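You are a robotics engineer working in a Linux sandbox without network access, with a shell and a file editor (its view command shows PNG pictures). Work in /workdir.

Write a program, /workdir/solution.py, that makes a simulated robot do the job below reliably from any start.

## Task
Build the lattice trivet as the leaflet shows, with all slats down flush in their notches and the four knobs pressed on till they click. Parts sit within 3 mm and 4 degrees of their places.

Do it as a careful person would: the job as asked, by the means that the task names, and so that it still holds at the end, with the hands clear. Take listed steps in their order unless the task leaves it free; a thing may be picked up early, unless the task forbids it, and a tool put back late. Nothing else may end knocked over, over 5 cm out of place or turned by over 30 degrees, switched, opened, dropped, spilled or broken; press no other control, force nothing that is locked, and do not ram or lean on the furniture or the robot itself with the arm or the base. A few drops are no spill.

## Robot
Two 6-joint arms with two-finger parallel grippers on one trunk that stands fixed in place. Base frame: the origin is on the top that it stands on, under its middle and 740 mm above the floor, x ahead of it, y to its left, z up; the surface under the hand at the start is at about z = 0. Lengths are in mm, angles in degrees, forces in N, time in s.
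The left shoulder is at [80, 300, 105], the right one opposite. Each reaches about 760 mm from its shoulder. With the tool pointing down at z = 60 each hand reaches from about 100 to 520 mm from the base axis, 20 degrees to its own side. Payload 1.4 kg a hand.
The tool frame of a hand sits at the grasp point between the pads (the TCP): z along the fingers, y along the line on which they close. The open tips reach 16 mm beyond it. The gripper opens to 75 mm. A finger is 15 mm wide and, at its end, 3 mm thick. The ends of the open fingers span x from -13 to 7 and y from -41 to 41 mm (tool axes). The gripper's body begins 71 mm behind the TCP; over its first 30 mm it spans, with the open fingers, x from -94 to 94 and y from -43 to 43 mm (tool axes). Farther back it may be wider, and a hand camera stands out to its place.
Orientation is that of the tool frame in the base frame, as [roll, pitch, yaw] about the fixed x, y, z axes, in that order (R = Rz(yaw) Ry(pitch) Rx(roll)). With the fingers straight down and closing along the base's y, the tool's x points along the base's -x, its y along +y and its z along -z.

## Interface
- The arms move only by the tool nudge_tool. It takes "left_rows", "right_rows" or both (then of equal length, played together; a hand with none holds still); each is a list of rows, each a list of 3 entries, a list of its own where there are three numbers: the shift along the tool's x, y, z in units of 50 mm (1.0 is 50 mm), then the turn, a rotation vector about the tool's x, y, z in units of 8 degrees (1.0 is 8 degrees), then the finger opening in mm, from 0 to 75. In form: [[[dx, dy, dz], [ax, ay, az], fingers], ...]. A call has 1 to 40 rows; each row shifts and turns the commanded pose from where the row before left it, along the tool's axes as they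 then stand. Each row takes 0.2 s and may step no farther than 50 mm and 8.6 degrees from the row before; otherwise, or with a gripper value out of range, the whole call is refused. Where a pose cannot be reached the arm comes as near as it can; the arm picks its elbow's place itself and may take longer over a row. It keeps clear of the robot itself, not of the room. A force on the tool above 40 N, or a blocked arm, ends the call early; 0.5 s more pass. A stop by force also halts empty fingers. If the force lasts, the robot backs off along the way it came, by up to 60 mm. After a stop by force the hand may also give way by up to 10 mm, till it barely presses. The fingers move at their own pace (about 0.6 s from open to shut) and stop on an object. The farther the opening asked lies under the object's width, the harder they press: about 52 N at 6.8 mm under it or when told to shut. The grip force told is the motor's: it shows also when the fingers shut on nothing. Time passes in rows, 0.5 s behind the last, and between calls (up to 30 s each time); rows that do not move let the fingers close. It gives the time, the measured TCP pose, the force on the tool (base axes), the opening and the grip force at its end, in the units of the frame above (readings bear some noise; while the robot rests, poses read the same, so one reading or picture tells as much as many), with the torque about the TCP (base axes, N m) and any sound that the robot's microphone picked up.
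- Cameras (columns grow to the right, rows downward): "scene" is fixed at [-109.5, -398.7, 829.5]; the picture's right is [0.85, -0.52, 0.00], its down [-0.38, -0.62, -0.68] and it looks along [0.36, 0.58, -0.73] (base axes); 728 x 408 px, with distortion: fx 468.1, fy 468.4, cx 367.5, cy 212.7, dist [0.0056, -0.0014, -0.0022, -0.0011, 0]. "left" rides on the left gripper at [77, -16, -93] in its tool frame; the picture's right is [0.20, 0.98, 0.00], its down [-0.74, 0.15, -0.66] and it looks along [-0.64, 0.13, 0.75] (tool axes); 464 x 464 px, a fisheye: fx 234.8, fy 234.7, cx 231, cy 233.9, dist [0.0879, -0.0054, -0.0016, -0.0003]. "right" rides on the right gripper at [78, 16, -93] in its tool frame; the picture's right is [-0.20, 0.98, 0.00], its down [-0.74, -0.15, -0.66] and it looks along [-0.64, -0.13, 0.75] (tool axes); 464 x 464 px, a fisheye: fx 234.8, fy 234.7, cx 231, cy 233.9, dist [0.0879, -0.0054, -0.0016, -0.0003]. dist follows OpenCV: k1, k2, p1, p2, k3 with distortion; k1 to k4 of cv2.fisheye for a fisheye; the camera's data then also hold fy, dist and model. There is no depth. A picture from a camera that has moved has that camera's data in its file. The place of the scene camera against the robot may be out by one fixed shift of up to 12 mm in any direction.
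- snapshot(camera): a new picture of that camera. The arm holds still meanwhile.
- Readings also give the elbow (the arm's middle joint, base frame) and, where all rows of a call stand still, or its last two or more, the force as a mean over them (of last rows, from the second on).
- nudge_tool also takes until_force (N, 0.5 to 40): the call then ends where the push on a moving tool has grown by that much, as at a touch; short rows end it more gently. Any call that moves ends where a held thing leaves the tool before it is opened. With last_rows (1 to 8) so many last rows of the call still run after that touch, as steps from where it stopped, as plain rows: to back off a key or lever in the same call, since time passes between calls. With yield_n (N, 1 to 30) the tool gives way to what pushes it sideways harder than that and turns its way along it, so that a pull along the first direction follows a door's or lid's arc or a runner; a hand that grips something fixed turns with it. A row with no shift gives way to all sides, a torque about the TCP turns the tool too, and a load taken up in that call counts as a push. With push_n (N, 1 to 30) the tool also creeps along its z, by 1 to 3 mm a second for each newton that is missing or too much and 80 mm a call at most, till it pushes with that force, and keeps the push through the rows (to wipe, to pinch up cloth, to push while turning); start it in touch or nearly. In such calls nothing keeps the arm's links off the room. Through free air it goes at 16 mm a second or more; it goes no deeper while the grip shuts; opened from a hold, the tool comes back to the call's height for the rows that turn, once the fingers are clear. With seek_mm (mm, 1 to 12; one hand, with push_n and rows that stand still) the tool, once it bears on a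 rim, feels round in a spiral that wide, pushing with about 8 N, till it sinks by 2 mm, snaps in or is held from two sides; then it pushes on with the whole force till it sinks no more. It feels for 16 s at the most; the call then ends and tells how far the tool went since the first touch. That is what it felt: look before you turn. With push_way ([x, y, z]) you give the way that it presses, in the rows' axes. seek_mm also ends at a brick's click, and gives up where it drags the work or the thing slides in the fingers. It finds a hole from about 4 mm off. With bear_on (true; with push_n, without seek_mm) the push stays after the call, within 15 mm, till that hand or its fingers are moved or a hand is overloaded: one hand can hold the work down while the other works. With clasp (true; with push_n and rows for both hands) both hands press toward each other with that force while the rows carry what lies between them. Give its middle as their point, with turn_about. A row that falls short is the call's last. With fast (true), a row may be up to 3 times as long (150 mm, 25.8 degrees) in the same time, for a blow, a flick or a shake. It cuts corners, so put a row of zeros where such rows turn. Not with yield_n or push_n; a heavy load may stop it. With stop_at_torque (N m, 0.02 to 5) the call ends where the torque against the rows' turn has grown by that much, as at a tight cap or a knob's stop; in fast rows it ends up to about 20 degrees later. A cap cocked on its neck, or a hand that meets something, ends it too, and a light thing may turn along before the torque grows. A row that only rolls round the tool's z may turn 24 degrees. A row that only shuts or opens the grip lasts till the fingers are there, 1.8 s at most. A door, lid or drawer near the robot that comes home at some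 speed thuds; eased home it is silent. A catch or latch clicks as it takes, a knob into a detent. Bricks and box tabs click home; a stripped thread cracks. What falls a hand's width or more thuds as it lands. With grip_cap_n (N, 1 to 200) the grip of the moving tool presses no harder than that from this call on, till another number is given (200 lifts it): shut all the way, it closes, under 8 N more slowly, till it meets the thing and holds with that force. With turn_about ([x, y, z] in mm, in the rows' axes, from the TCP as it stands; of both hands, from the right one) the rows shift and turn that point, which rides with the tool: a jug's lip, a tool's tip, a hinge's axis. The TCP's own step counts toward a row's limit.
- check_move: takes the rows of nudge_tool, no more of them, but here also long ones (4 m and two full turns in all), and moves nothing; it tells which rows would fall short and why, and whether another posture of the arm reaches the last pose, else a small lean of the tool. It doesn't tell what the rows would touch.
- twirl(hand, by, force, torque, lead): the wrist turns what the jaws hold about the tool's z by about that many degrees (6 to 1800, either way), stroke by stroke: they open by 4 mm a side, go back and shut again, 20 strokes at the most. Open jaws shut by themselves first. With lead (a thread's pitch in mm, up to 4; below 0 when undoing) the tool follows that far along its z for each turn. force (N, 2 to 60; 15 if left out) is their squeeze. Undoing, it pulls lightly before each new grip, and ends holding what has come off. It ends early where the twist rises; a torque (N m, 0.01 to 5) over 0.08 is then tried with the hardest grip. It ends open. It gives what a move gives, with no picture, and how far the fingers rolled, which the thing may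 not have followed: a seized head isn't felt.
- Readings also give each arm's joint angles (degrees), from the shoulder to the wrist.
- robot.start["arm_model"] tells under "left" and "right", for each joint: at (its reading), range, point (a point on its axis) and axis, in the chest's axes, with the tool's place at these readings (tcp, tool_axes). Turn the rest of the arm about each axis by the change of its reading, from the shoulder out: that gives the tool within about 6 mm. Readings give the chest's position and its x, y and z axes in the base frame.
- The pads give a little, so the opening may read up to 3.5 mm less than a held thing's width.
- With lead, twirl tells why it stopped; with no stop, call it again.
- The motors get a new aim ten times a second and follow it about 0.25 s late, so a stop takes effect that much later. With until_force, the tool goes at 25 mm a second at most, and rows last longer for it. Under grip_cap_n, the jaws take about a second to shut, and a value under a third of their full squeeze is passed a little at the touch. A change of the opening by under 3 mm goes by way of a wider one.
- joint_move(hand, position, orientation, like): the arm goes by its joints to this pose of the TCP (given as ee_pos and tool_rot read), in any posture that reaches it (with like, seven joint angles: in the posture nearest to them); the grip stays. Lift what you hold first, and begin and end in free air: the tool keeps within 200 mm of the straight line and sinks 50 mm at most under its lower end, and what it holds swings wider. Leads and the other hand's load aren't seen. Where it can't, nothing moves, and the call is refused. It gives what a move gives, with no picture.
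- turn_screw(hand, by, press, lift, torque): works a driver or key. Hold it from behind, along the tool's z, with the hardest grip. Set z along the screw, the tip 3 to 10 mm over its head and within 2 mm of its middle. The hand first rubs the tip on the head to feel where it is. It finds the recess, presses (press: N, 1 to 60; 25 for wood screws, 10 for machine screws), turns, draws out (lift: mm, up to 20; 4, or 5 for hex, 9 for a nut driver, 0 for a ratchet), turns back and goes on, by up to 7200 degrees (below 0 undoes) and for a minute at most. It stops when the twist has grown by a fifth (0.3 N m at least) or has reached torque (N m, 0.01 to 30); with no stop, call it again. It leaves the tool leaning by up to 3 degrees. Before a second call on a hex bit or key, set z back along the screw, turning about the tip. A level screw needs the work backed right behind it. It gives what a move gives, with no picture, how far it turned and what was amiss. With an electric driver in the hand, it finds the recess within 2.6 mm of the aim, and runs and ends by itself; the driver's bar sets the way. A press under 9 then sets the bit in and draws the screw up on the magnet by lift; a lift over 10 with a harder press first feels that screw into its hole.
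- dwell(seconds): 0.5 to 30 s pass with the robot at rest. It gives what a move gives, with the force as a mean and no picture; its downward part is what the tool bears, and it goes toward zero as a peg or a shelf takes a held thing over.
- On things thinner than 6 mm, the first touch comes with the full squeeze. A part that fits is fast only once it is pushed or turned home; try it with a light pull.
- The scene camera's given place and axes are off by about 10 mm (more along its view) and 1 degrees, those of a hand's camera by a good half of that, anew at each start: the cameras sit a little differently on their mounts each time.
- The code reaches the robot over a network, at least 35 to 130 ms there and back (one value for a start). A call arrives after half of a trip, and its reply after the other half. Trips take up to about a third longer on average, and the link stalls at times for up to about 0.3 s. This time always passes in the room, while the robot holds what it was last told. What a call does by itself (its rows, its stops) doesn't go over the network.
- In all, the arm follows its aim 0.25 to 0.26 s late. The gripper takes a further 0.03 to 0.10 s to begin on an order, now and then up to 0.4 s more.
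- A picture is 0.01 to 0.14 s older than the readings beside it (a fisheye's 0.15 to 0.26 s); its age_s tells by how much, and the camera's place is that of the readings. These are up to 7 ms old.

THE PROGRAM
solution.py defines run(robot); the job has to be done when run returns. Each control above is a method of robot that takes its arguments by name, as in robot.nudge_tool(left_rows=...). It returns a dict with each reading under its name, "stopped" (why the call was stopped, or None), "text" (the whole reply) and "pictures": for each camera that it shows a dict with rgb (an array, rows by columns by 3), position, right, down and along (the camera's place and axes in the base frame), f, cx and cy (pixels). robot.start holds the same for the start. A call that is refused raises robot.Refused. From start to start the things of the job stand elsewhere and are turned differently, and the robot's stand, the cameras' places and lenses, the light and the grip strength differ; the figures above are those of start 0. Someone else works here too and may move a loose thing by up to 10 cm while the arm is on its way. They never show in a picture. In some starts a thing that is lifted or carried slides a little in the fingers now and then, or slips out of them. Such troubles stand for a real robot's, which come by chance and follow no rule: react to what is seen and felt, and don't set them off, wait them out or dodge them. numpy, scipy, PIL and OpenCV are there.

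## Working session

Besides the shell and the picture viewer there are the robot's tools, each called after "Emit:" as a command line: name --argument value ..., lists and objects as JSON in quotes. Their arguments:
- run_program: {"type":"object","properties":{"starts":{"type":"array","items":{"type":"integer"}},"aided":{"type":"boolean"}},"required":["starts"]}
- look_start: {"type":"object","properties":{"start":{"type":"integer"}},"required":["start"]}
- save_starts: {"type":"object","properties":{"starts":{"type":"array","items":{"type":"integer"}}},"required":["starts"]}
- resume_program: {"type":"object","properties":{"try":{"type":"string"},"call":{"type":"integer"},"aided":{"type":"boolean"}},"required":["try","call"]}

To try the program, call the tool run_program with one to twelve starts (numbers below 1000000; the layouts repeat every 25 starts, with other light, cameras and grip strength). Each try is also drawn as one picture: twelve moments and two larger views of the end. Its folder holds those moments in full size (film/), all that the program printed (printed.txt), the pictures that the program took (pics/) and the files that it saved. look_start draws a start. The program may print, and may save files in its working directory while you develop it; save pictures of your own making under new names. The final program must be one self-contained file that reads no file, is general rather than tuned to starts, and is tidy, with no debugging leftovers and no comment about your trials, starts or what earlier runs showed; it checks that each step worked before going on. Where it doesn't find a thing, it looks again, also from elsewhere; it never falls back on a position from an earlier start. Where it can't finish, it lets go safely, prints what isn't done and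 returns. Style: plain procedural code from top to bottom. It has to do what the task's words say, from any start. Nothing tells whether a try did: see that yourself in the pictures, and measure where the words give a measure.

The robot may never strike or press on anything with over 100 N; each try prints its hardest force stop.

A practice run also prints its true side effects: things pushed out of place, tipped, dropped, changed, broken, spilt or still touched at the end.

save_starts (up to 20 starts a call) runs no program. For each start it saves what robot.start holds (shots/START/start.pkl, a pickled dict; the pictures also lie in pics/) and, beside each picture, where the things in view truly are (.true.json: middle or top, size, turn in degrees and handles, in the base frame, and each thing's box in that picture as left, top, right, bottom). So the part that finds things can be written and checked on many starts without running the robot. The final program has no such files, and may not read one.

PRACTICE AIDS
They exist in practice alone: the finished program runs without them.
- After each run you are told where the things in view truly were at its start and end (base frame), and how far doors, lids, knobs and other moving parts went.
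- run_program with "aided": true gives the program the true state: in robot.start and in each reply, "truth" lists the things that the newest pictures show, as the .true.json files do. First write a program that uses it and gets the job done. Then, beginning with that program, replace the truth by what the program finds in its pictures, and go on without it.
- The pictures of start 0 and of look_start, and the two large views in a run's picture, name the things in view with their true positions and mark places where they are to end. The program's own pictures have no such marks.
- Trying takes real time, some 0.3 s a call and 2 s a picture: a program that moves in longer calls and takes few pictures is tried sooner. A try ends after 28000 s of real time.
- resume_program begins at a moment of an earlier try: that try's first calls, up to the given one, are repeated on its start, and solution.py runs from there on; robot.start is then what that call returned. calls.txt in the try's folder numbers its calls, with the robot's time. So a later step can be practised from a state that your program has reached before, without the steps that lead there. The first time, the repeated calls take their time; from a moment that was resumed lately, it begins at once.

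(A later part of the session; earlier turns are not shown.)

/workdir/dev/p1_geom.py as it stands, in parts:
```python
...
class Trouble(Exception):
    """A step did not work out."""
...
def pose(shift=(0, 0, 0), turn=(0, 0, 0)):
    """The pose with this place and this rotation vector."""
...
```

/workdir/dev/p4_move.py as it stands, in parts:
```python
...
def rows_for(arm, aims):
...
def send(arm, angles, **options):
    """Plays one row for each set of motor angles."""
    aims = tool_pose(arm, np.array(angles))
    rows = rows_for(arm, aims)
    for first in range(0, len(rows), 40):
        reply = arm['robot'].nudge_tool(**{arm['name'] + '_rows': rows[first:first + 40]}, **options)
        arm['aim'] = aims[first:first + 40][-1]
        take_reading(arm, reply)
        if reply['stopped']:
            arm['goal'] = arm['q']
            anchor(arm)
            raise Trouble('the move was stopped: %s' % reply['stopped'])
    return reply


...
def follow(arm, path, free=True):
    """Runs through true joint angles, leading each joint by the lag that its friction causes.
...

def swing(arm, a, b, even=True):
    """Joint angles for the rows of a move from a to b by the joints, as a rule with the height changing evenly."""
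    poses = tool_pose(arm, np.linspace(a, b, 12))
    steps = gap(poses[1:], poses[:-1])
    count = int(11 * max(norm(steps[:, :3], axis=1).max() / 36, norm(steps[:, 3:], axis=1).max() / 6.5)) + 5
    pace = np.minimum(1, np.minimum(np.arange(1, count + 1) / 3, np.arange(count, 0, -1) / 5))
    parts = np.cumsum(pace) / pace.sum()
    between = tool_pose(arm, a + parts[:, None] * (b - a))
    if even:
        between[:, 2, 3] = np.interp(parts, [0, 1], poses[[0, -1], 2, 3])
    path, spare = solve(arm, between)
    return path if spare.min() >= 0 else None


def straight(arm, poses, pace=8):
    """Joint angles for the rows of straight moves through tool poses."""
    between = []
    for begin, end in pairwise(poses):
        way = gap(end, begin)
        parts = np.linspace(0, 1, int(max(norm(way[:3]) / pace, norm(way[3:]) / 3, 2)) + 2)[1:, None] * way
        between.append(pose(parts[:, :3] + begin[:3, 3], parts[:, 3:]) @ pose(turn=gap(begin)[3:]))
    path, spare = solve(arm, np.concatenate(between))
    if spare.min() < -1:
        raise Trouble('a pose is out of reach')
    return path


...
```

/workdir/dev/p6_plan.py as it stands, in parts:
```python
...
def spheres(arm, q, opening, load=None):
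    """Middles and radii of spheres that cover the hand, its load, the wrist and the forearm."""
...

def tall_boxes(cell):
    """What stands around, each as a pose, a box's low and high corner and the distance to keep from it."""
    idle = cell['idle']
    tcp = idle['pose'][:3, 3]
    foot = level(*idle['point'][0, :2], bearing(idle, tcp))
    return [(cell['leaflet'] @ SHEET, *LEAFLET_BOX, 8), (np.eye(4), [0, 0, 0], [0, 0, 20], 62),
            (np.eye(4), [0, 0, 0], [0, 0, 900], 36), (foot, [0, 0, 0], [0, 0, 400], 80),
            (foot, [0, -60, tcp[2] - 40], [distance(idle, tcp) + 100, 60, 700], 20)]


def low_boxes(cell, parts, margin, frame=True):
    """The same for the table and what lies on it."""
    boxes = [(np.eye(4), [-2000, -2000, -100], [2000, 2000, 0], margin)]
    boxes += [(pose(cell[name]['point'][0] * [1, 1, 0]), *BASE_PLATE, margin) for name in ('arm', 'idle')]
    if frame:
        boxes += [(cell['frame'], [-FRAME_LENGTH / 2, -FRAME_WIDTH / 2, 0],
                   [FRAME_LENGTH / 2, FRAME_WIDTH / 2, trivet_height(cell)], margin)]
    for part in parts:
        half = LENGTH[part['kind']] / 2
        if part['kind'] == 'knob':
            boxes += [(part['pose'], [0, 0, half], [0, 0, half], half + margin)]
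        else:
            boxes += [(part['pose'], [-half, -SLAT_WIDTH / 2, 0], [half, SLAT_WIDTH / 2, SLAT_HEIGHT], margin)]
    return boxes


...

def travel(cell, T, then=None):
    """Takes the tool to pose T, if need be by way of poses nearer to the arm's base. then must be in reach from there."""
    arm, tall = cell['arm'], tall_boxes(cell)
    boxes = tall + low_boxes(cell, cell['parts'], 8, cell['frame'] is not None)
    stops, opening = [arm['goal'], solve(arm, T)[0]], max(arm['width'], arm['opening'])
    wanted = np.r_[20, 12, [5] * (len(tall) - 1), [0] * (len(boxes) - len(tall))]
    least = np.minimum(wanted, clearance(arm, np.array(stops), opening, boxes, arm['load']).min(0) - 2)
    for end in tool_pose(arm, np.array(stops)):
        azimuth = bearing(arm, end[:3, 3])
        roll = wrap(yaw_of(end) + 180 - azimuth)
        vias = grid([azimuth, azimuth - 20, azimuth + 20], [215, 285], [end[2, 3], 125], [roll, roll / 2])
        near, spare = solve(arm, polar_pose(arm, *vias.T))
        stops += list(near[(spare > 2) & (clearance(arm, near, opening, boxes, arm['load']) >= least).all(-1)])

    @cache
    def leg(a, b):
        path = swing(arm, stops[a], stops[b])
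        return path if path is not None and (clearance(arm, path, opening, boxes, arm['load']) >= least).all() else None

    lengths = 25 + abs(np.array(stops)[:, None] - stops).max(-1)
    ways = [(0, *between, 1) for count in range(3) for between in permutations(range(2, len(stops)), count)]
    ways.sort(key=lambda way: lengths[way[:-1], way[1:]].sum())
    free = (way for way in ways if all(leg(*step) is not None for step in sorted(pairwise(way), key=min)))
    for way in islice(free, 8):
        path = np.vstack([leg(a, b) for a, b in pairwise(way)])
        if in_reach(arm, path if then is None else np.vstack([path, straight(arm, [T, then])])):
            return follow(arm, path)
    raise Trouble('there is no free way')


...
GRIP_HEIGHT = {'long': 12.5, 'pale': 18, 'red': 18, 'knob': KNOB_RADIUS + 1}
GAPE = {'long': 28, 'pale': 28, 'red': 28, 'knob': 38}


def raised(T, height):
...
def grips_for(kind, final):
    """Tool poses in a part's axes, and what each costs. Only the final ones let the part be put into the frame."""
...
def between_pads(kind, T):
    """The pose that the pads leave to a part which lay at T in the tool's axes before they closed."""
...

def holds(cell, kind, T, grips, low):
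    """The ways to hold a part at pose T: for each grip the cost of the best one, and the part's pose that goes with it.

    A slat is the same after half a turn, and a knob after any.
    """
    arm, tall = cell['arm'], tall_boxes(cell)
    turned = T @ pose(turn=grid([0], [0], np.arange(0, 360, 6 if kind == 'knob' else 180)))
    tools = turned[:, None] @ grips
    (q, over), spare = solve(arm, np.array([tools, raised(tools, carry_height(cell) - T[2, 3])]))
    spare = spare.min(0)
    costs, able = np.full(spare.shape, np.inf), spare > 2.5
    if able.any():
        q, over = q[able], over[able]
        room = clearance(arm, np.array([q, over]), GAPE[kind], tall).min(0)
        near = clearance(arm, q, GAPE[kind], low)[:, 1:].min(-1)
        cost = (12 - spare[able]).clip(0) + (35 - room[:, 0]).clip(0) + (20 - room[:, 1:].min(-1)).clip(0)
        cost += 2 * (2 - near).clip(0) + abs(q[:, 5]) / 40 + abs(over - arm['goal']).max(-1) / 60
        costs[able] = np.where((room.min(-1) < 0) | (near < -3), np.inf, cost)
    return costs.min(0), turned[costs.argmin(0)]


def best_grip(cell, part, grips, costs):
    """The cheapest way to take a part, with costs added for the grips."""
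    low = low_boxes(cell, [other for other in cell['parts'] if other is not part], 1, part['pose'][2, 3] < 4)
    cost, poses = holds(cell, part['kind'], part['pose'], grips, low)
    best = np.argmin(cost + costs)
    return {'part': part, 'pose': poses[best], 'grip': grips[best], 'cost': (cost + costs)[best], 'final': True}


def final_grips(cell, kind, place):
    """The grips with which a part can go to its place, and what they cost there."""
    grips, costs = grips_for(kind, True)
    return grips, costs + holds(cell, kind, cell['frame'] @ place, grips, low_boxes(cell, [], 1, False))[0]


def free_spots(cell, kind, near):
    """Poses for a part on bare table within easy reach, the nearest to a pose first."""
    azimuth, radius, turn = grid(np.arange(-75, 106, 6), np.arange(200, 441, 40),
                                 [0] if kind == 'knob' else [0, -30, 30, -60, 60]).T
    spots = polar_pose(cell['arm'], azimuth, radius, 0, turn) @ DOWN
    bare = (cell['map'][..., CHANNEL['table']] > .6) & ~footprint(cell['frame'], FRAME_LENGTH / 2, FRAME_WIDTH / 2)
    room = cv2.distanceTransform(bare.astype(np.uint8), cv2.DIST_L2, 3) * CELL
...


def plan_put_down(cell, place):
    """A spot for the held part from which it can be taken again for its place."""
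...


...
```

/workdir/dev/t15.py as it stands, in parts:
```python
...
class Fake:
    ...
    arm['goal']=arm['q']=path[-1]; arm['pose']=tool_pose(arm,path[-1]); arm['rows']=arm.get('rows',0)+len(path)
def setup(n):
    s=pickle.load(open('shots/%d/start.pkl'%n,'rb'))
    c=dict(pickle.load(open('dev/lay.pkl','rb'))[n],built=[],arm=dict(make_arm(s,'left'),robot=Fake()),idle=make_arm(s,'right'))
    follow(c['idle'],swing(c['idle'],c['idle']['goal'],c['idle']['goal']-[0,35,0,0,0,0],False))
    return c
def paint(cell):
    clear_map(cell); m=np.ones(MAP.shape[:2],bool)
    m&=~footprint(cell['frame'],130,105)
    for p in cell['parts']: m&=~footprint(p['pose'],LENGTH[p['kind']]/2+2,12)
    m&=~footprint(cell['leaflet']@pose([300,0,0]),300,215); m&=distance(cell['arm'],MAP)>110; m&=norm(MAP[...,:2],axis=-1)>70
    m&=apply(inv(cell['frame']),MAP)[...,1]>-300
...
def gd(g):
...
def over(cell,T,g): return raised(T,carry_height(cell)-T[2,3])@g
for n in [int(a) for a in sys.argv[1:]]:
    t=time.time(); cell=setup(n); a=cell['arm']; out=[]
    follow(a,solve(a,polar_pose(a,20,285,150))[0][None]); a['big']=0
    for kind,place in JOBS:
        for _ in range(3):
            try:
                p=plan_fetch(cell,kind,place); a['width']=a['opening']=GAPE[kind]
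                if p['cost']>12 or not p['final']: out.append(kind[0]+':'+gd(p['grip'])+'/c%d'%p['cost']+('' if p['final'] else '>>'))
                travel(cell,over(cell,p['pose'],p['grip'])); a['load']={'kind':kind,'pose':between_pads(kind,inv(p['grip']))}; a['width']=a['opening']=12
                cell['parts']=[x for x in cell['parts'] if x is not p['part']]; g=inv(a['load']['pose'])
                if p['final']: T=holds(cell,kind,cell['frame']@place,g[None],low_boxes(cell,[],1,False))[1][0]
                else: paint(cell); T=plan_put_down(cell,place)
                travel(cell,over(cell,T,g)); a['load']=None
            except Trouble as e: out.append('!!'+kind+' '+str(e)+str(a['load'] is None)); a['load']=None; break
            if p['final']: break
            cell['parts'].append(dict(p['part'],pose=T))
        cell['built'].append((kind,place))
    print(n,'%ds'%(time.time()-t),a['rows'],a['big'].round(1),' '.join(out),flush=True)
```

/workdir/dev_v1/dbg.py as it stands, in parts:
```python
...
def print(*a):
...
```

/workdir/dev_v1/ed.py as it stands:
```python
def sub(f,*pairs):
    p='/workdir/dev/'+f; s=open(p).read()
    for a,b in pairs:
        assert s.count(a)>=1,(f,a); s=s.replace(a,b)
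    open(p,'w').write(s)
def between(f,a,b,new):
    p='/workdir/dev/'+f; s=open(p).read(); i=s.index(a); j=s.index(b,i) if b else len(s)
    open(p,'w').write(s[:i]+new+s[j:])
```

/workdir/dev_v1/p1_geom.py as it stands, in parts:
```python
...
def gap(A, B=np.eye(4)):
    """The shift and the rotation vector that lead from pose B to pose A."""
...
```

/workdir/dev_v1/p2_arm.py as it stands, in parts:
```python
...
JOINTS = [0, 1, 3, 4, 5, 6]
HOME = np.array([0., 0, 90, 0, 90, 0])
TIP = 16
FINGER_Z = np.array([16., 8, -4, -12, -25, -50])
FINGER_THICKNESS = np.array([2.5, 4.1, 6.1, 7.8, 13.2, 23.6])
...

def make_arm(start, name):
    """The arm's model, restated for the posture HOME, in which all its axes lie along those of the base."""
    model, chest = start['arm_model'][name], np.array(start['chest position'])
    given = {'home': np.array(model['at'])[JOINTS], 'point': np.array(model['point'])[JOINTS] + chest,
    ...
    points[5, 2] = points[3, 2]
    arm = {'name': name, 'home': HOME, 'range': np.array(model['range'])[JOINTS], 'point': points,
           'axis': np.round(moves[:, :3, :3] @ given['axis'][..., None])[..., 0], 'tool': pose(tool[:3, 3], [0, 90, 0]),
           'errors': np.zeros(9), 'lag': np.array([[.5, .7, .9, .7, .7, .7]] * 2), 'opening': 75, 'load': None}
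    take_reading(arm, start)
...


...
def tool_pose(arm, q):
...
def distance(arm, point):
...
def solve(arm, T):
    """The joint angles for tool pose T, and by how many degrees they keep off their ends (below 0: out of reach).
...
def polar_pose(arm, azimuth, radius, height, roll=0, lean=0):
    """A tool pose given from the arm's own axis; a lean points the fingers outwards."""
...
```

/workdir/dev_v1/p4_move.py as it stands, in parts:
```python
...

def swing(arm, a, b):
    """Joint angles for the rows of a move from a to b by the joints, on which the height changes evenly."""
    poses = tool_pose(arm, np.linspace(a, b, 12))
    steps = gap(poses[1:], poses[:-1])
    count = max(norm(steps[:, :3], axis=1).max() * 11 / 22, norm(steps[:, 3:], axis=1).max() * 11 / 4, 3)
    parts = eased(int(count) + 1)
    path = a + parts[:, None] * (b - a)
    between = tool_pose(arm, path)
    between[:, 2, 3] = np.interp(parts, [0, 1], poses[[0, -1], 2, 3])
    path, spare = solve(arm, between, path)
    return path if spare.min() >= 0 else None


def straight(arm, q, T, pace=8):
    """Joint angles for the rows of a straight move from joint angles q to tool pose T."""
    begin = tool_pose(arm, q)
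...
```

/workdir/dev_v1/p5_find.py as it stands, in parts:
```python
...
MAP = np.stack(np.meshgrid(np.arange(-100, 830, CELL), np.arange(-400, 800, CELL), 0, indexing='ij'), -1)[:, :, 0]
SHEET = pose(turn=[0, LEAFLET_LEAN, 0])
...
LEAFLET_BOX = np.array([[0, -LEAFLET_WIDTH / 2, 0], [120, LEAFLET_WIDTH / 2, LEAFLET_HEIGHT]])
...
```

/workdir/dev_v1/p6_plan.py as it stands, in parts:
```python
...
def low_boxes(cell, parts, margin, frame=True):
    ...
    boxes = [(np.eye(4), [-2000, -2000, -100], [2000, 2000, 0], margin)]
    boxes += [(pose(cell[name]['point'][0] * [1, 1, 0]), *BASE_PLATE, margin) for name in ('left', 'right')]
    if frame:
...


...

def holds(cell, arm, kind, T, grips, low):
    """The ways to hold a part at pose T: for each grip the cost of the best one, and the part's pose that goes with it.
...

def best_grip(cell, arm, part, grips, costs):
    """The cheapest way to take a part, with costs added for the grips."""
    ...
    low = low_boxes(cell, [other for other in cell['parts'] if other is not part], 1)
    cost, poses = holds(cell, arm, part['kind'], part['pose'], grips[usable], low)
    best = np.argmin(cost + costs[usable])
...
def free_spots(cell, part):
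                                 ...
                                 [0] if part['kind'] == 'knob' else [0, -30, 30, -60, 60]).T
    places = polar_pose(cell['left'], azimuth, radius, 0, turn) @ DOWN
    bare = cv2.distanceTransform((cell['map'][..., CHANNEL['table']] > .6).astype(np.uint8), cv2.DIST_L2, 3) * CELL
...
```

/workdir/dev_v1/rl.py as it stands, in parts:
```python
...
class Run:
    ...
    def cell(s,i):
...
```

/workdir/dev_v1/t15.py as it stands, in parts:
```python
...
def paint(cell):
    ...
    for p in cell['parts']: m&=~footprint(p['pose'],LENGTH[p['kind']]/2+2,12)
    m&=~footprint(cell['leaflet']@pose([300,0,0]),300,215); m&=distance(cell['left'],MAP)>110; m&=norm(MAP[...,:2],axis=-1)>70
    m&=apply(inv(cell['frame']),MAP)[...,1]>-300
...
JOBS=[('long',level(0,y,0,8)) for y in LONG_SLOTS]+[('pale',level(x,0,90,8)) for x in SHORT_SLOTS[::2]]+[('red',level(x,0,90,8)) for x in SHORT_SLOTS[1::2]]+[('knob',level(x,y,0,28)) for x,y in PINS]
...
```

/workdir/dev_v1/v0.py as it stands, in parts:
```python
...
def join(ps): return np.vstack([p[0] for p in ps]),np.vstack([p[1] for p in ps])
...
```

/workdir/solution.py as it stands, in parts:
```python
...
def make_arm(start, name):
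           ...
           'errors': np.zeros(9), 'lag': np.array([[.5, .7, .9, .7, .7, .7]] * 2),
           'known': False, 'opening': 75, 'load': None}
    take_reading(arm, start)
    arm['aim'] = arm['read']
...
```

View /workdir/dev/a.png

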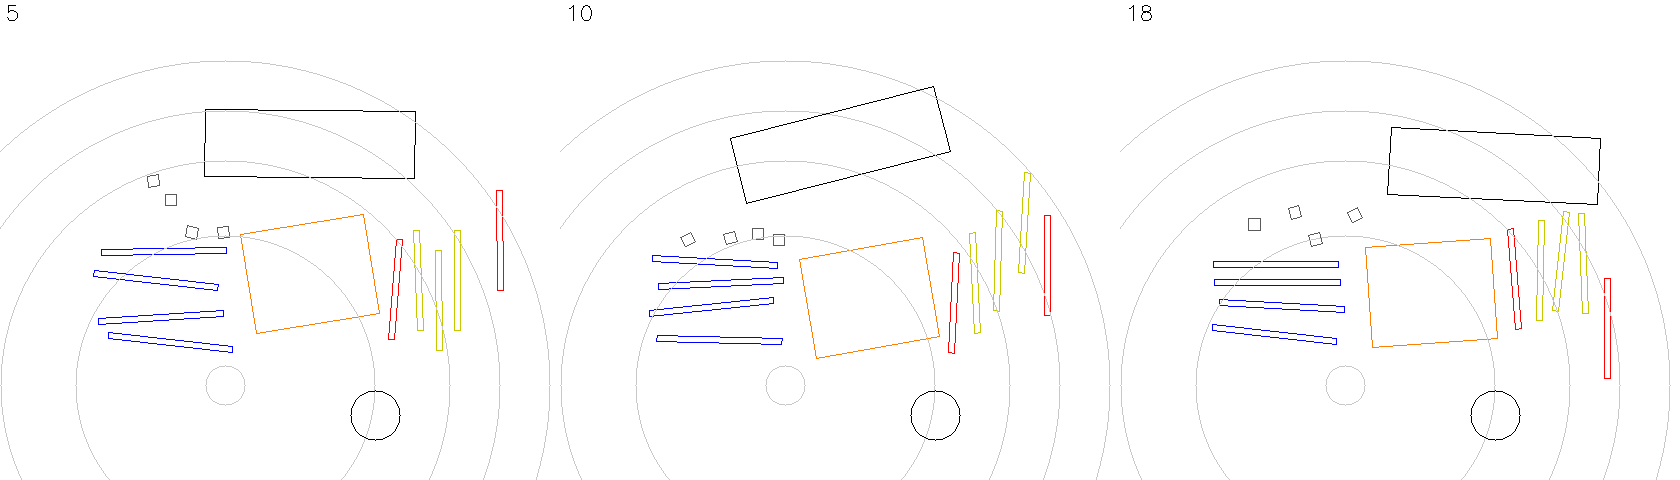

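```bash
cd /workdir; python3 - <<'E'
exec(open('dev/ed.py').read())
between('p4_move.py','def swing','def straight','''def swing(arm, a, b):
    """Joint angles for the rows of a move from a to b by the joints, if possible with the height changing evenly."""
    poses = tool_pose(arm, np.linspace(a, b, 12))
    steps = gap(poses[1:], poses[:-1])
    count = int(11 * max(norm(steps[:, :3], axis=1).max() / 40, norm(steps[:, 3:], axis=1).max() / 7)) + 5
    pace = np.minimum(1, np.minimum(np.arange(1, count + 1) / 3, np.arange(count, 0, -1) / 5))
    parts = np.cumsum(pace) / pace.sum()
    path = a + parts[:, None] * (b - a)
    between = tool_pose(arm, path)
    between[:, 2, 3] = np.interp(parts, [0, 1], poses[[0, -1], 2, 3])
    even, spare = solve(arm, between)
    return even if spare.min() >= 0 and abs(even - path).max() < 20 else path


''')
sub('p4_move.py',('''    aims = tool_pose(arm, np.array(angles))
    rows = rows_for(arm, aims)
''','''    aims = tool_pose(arm, np.array(angles))
    rows = rows_for(arm, aims)
'''))
between('p6_plan.py','def tall_boxes','def low_boxes','''def other_arm(cell, arm):
    return cell['right' if arm is cell['left'] else 'left']


def tall_boxes(cell, arm):
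    """What stands around, each as a pose, a box's low and high corner and the distance to keep from it."""
    other = other_arm(cell, arm)
    upright = [(np.eye(4), 20, 62), (np.eye(4), 900, 36), (pose(other['point'][0] * [1, 1, 0]), 300, 75)]
    return ([(cell['leaflet'] @ SHEET, *LEAFLET_BOX, 8), (other['pose'], [-94, -61, -260], [94, 61, TIP], 20)]
            + [(foot, [0, 0, 0], [0, 0, height], radius) for foot, height, radius in upright]
            + [(pose(middle), [0, 0, 0], [0, 0, 0], 60) for middle in spheres(other, other['q'], 0)[0][-5::2]])


''')
sub('p6_plan.py',("for name in ('arm', 'idle')","for name in ('left', 'right')"),
('''def travel(cell, T, then=None):
    """Takes the tool to pose T, if need be by way of poses nearer to the arm's base. then must be in reach from there."""
    arm, tall = cell['arm'], tall_boxes(cell)
''','''def travel(cell, arm, T, then=None):
    """Takes the tool to pose T, if need be by way of poses nearer to the arm's base. then must be in reach from there."""
    tall = tall_boxes(cell, arm)
'''),
("np.r_[20, 12, [5] * (len(tall) - 1),","np.r_[20, [12] * len(tall),"),
("path if path is not None and (clearance","path if (clearance"),
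("def holds(cell, kind,","def holds(cell, arm, kind,"),("    arm, tall = cell['arm'], tall_boxes(cell)\n",""),("GAPE[kind], tall).min(0)","GAPE[kind], tall_boxes(cell, arm)).min(0)"),
("def best_grip(cell, part,","def best_grip(cell, arm, part,"),("holds(cell, part['kind']","holds(cell, arm, part['kind']"),
("return {'part': part, 'pose': poses[best], 'grip': grips[best], 'cost': (cost + costs)[best], 'final': True}","return {'arm': arm, 'part': part, 'pose': poses[best], 'grip': grips[best], 'cost': (cost + costs)[best]}"),
("holds(cell, kind, cell['frame']","holds(cell, cell['left'], kind, cell['frame']"),("polar_pose(cell['arm']","polar_pose(cell['left']"))
between('p6_plan.py','def plan_put_down',None,'''def plan_put_down(cell, arm, load, place):
    """A spot for a held part from which the left hand can take it again for its place; None if there is none."""
    kind, grip = load['kind'], inv(load['pose'])
    grips, costs = final_grips(cell, kind, place)
    least, best = np.inf, None
    for spot in free_spots(cell, kind, arm['pose']):
        (cost,), (T,) = holds(cell, arm, kind, spot, grip[None], low_boxes(cell, cell['parts'], 1))
        if cost < least:
            again = best_grip(cell, cell['left'], {'kind': kind, 'pose': spot}, grips, costs - min(costs.min(), 1e3))
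            if cost + min(again['cost'], 100) < least:
                least, best = cost + min(again['cost'], 100), T
        if least < 20:
            break
    return best


def plan_fetch(cell, kind, place):
    """Which part to take, with which arm and grip. A part that lies badly has to be laid elsewhere first."""
    def plans_for(arm, grips, costs, final):
        return [dict(best_grip(cell, arm, part, grips, costs + 40 * max(.8 - part['match'], 0)), final=final)
                for part in cell['parts'] if part['kind'] == kind]

    grips, costs = final_grips(cell, kind, place)
    plans = plans_for(cell['left'], grips, costs - min(costs.min(), 1e3), True)
    if not any(plan['cost'] < RELAY_COST for plan in plans):
        grips, costs = grips_for(kind, False)
        plans += plans_for(cell['left'], grips, costs + RELAY_COST, False)
        plans += plans_for(cell['right'], grips, costs + RELAY_COST + 8, False)
    for plan in sorted(plans, key=lambda plan: plan['cost']):
        load = {'kind': kind, 'pose': between_pads(kind, inv(plan['grip']))}
        if plan['cost'] < np.inf and (plan['final'] or plan_put_down(cell, plan['arm'], load, place) is not None):
            return plan
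    raise Trouble('no %s part is in sight and within reach' % kind)
''')
sub('p6_plan.py',("'knob': 38}\n","'knob': 38}\nRELAY_COST = 25\n"))
sub('p2_arm.py',("HOME = np.array([0., 0, 90, 0, 90, 0])\n","HOME = np.array([0., 0, 90, 0, 90, 0])\nFOLDED = np.array([-30., 75, 80, 90, 0])\n"),
("def make_arm(start, name):","def make_arm(robot, name):"),
("    model, chest = start['arm_model']","    start = robot.start\n    model, chest = start['arm_model']"),
("arm = {'name': name, 'home'","arm = {'robot': robot, 'name': name, 'home'"),
("'opening': 75, 'load': None}","\n           'known': False, 'opening': 75, 'load': None}"),("* 2), \n","* 2),\n"))
between('t15.py','def setup','def paint','''def setup(n):
    r=Fake(); r.start=pickle.load(open('shots/%d/start.pkl'%n,'rb'))
    c=dict(pickle.load(open('dev/lay.pkl','rb'))[n],built=[],left=make_arm(r,'left'),right=make_arm(r,'right'))
    fold(c['right'])
    return c
def fold(a): follow(a,swing(a,a['goal'],np.r_[a['goal'][0],FOLDED]))
''')
between('t15.py',"for n in [int",None,'''for n in [int(a) for a in sys.argv[1:]]:
    t=time.time(); cell=setup(n); a=L=cell['left']; out=[]
    follow(a,solve(a,polar_pose(a,20,285,150))[0][None]); a['big']=0
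    for kind,place in JOBS:
        for _ in range(3):
            try:
                paint(cell); p=plan_fetch(cell,kind,place); a=p['arm']; a['width']=a['opening']=GAPE[kind]
                o=other_arm(cell,a)
                if o['goal'][1]>-25: travel(cell,o,tool_pose(o,np.r_[o['goal'][0],FOLDED])); p=plan_fetch(cell,kind,place); assert p['arm'] is a
                if p['cost']>12 or not p['final']: out.append(kind[0]+':'+gd(p['grip'])+'/c%d'%p['cost']+('' if p['final'] else '>>'+a['name'][0].upper()))
                travel(cell,a,over(cell,p['pose'],p['grip'])); a['load']={'kind':kind,'pose':between_pads(kind,inv(p['grip']))}; a['width']=a['opening']=12
                cell['parts']=[x for x in cell['parts'] if x is not p['part']]; g=inv(a['load']['pose'])
                if p['final']: T=holds(cell,a,kind,cell['frame']@place,g[None],low_boxes(cell,[],1,False))[1][0]
                else: paint(cell); T=plan_put_down(cell,a,a['load'],place)
                travel(cell,a,over(cell,T,g)); a['load']=None
            except Trouble as e: out.append('!!'+kind+' '+str(e)+str(a['load'] is None)); a['load']=None; break
            if p['final']: break
            cell['parts'].append(dict(p['part'],pose=T))
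        cell['built'].append((kind,place))
    print(n,'%ds'%(time.time()-t),L['rows'],np.maximum(L['big'],cell['right']['big']).round(1),' '.join(out),flush=True)
''')
sub('t15.py',("distance(cell['arm'],MAP)","distance(cell['left'],MAP)"))
E
(python3 dev/t15.py $(seq 0 2 24) > dev/o1.txt 2>&1 &  python3 dev/t15.py $(seq 1 2 23) > dev/o2.txt 2>&1; wait); sort -n dev/o1.txt dev/o2.txt | cut -c1-220
```

```text
0 3s 467 [35.8  6.7] r:x-34/l-10/t0/c14
1 18s 404 [37.4  6.4] l:x-99/l-12/t0/c44>>L p:x1/l0/t0/c14 r:x0/l4/t0/c37>>R r:x0/l4/t0/c35>>R r:x0/l4/t0/c36>>R k:x1/l-15/t0/c28 k:x0/l15/t0/c38 k:x1/l-40/t0/c52>>L k:x0/l-52/t0/c80>>L
2 7s 423 [36.5  6.5] l:x-56/l-20/t0/c42>>L r:x-35/l5/t0/c22 k:x1/l-31/t0/c41>>L k:x1/l-46/t0/c49>>L k:x1/l-46/t0/c59>>L
3 3s 519 [36.7  6.7] 
4 4s 422 [35.1  6.7] l:x-56/l-20/t0/c42>>L p:x-35/l0/t0/c15 r:x37/l0/t0/c25 k:x0/l15/t0/c17 k:x1/l-37/t0/c44>>L k:x1/l-46/t0/c48>>L
5 6s 513 [38.4  6.6] p:x-35/l15/t0/c28 r:x0/l-4/t0/c35>>R r:x0/l-4/t0/c35>>R r:x0/l-4/t0/c35>>R
6 3s 484 [35.9  6.6] r:x-34/l-15/t0/c18
7 3s 517 [35.8  6.7] r:x-35/l15/t0/c17
8 16s 477 [36.1  6.7] r:x0/l4/t0/c36>>R r:x0/l-4/t0/c35>>R r:x0/l-4/t0/c36>>R
9 5s 516 [37.5  6.7] p:x-35/l15/t0/c20 r:x0/l4/t0/c36>>R r:x0/l4/t0/c36>>R !!red no red part is in sight and within reachTrue
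10 6s 433 [38.   6.7] p:x-34/l-15/t0/c12 p:x0/l-4/t0/c36>>R !!pale no pale part is in sight and within reachTrue !!red no red part is in sight and within reachTrue !!red no red part is in sight and within reachTrue
11 3s 509 [35.8  6.6] 
12 3s 444 [35.9  6.7] r:x-34/l-15/t0/c14 k:x0/l15/t0/c25
13 4s 439 [35.6  6.6] l:x-99/l-12/t0/c44>>L k:x0/l15/t0/c13 k:x1/l-37/t0/c44>>L k:x1/l-40/t0/c46>>L k:x0/l-52/t0/c64>>L
14 7s 445 [39.2  6.7] p:x-34/l-15/t0/c13 r:x0/l-4/t0/c35>>R r:x0/l-4/t0/c36>>R r:x0/l-4/t0/c35>>R
15 16s 456 [35.9  6.6] p:x0/l4/t0/c36>>R !!pale no pale part is in sight and within reachTrue !!red no red part is in sight and within reachTrue !!red no red part is in sight and within reachTrue
16 9s 381 [36.7  6.4] l:x-99/l-12/t0/c45>>L r:x0/l4/t0/c37>>R r:x0/l4/t0/c36>>R r:x0/l4/t0/c35>>R k:x0/l15/t0/c13 k:x0/l15/t0/c18 k:x1/l-37/t0/c44>>L k:x1/l-46/t0/c48>>L
17 3s 520 [35.9  6.7] r:x-34/l-15/t0/c14
18 15s 422 [38.5  6.7] p:x-34/l-15/t0/c12 p:x0/l-4/t0/c36>>R !!pale no pale part is in sight and within reachTrue !!red no red part is in sight and within reachTrue !!red no red part is in sight and within reachTrue
19 7s 488 [38.4  6.6] p:x-34/l-15/t0/c12 r:x0/l4/t0/c36>>R r:x0/l-4/t0/c36>>R r:x0/l-4/t0/c35>>R
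20 4s 453 [36.   6.3] l:x-18/l-44/t8/c58>>L k:x0/l15/t0/c12 k:x1/l-43/t0/c48>>L k:x0/l-49/t0/c58>>L k:x1/l-46/t0/c62>>L
21 5s 537 [35.9  6.7] l:x100/l4/t0/c39>>L p:x-35/l15/t0/c35 r:x0/l4/t0/c36>>R r:x0/l4/t0/c36>>R r:x0/l4/t0/c35>>R
22 3s 403 [34.3  6.5] l:x-56/l-20/t0/c42>>L r:x-35/l0/t0/c13 k:x0/l15/t0/c18 k:x0/l-49/t0/c55>>L
23 3s 396 [35.3  6.2] l:x-56/l-20/t0/c42>>L l:x-56/l-36/t0/c51>>L k:x0/l10/t0/c12 k:x0/l15/t0/c17 k:x1/l-40/t0/c46>>L
24 4s 415 [35.4  6.1] l:x-99/l-12/t0/c44>>L k:x1/l-31/t0/c41>>L k:x1/l-40/t0/c46>>L k:x0/l-52/t0/c64>>L
```

```bash
cd /workdir; python3 - <<'E'
exec(open('dev/ed.py').read())
sub('p2_arm.py',("np.array([-30., 75, 80, 90, 0])","np.array([0., -30, 75, 80, 90, 0])"))
between('p6_plan.py','def tall_boxes','def low_boxes','''def tall_boxes(cell, arm):
    """What stands around, each as a pose, a box's low and high corner and the distance to keep from it.

    While one arm works, the other one is folded.
    """
    other = other_arm(cell, arm)
    upright = [(np.eye(4), 20, 62), (np.eye(4), 900, 36), (pose(other['point'][0] * [1, 1, 0]), 400, 75)]
    return ([(cell['leaflet'] @ SHEET, *LEAFLET_BOX, 8), (tool_pose(other, FOLDED), [-94, -61, -260], [94, 61, TIP], 20)]
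            + [(foot, [0, 0, 0], [0, 0, height], radius) for foot, height, radius in upright])


''')
sub('t15.py',("def fold(a): follow(a,swing(a,a['goal'],np.r_[a['goal'][0],FOLDED]))","def fold(c,a): travel(c,a,tool_pose(a,FOLDED))"),("fold(c['right'])","fold(c,c['right'])"),
("travel(cell,o,tool_pose(o,np.r_[o['goal'][0],FOLDED])); p=plan_fetch(cell,kind,place); assert p['arm'] is a","fold(cell,o)"))
E
(python3 dev/t15.py $(seq 0 2 24) > dev/o1.txt 2>&1 &  python3 dev/t15.py $(seq 1 2 23) > dev/o2.txt 2>&1; wait); sort -n dev/o1.txt dev/o2.txt | cut -c1-190 | grep "R\|!\|rror"
```

```text
5 2s 541 [38.4  6.6] p:x-35/l15/t0/c28 r:x0/l-4/t0/c35>>R
8 2s 510 [36.1  6.7] r:x0/l4/t0/c36>>R
9 2s 551 [36.6  6.7] p:x-35/l15/t0/c20 r:x0/l4/t0/c36>>R
10 2s 517 [38.   6.7] p:x-34/l-15/t0/c12 p:x0/l-4/t0/c36>>R r:x0/l4/t0/c36>>R
14 2s 474 [39.2  6.7] p:x-34/l-15/t0/c13 r:x0/l-4/t0/c35>>R
15 3s 544 [36.3  6.6] p:x0/l4/t0/c36>>R r:x0/l4/t0/c36>>R
18 2s 532 [38.6  6.7] p:x-34/l-15/t0/c12 p:x0/l-4/t0/c36>>R r:x0/l4/t0/c36>>R
19 2s 521 [35.9  6.6] p:x-34/l-15/t0/c12 r:x0/l4/t0/c36>>R
21 3s 574 [36.   6.7] l:x100/l4/t0/c39>>L p:x-35/l15/t0/c35 r:x0/l4/t0/c36>>R
```

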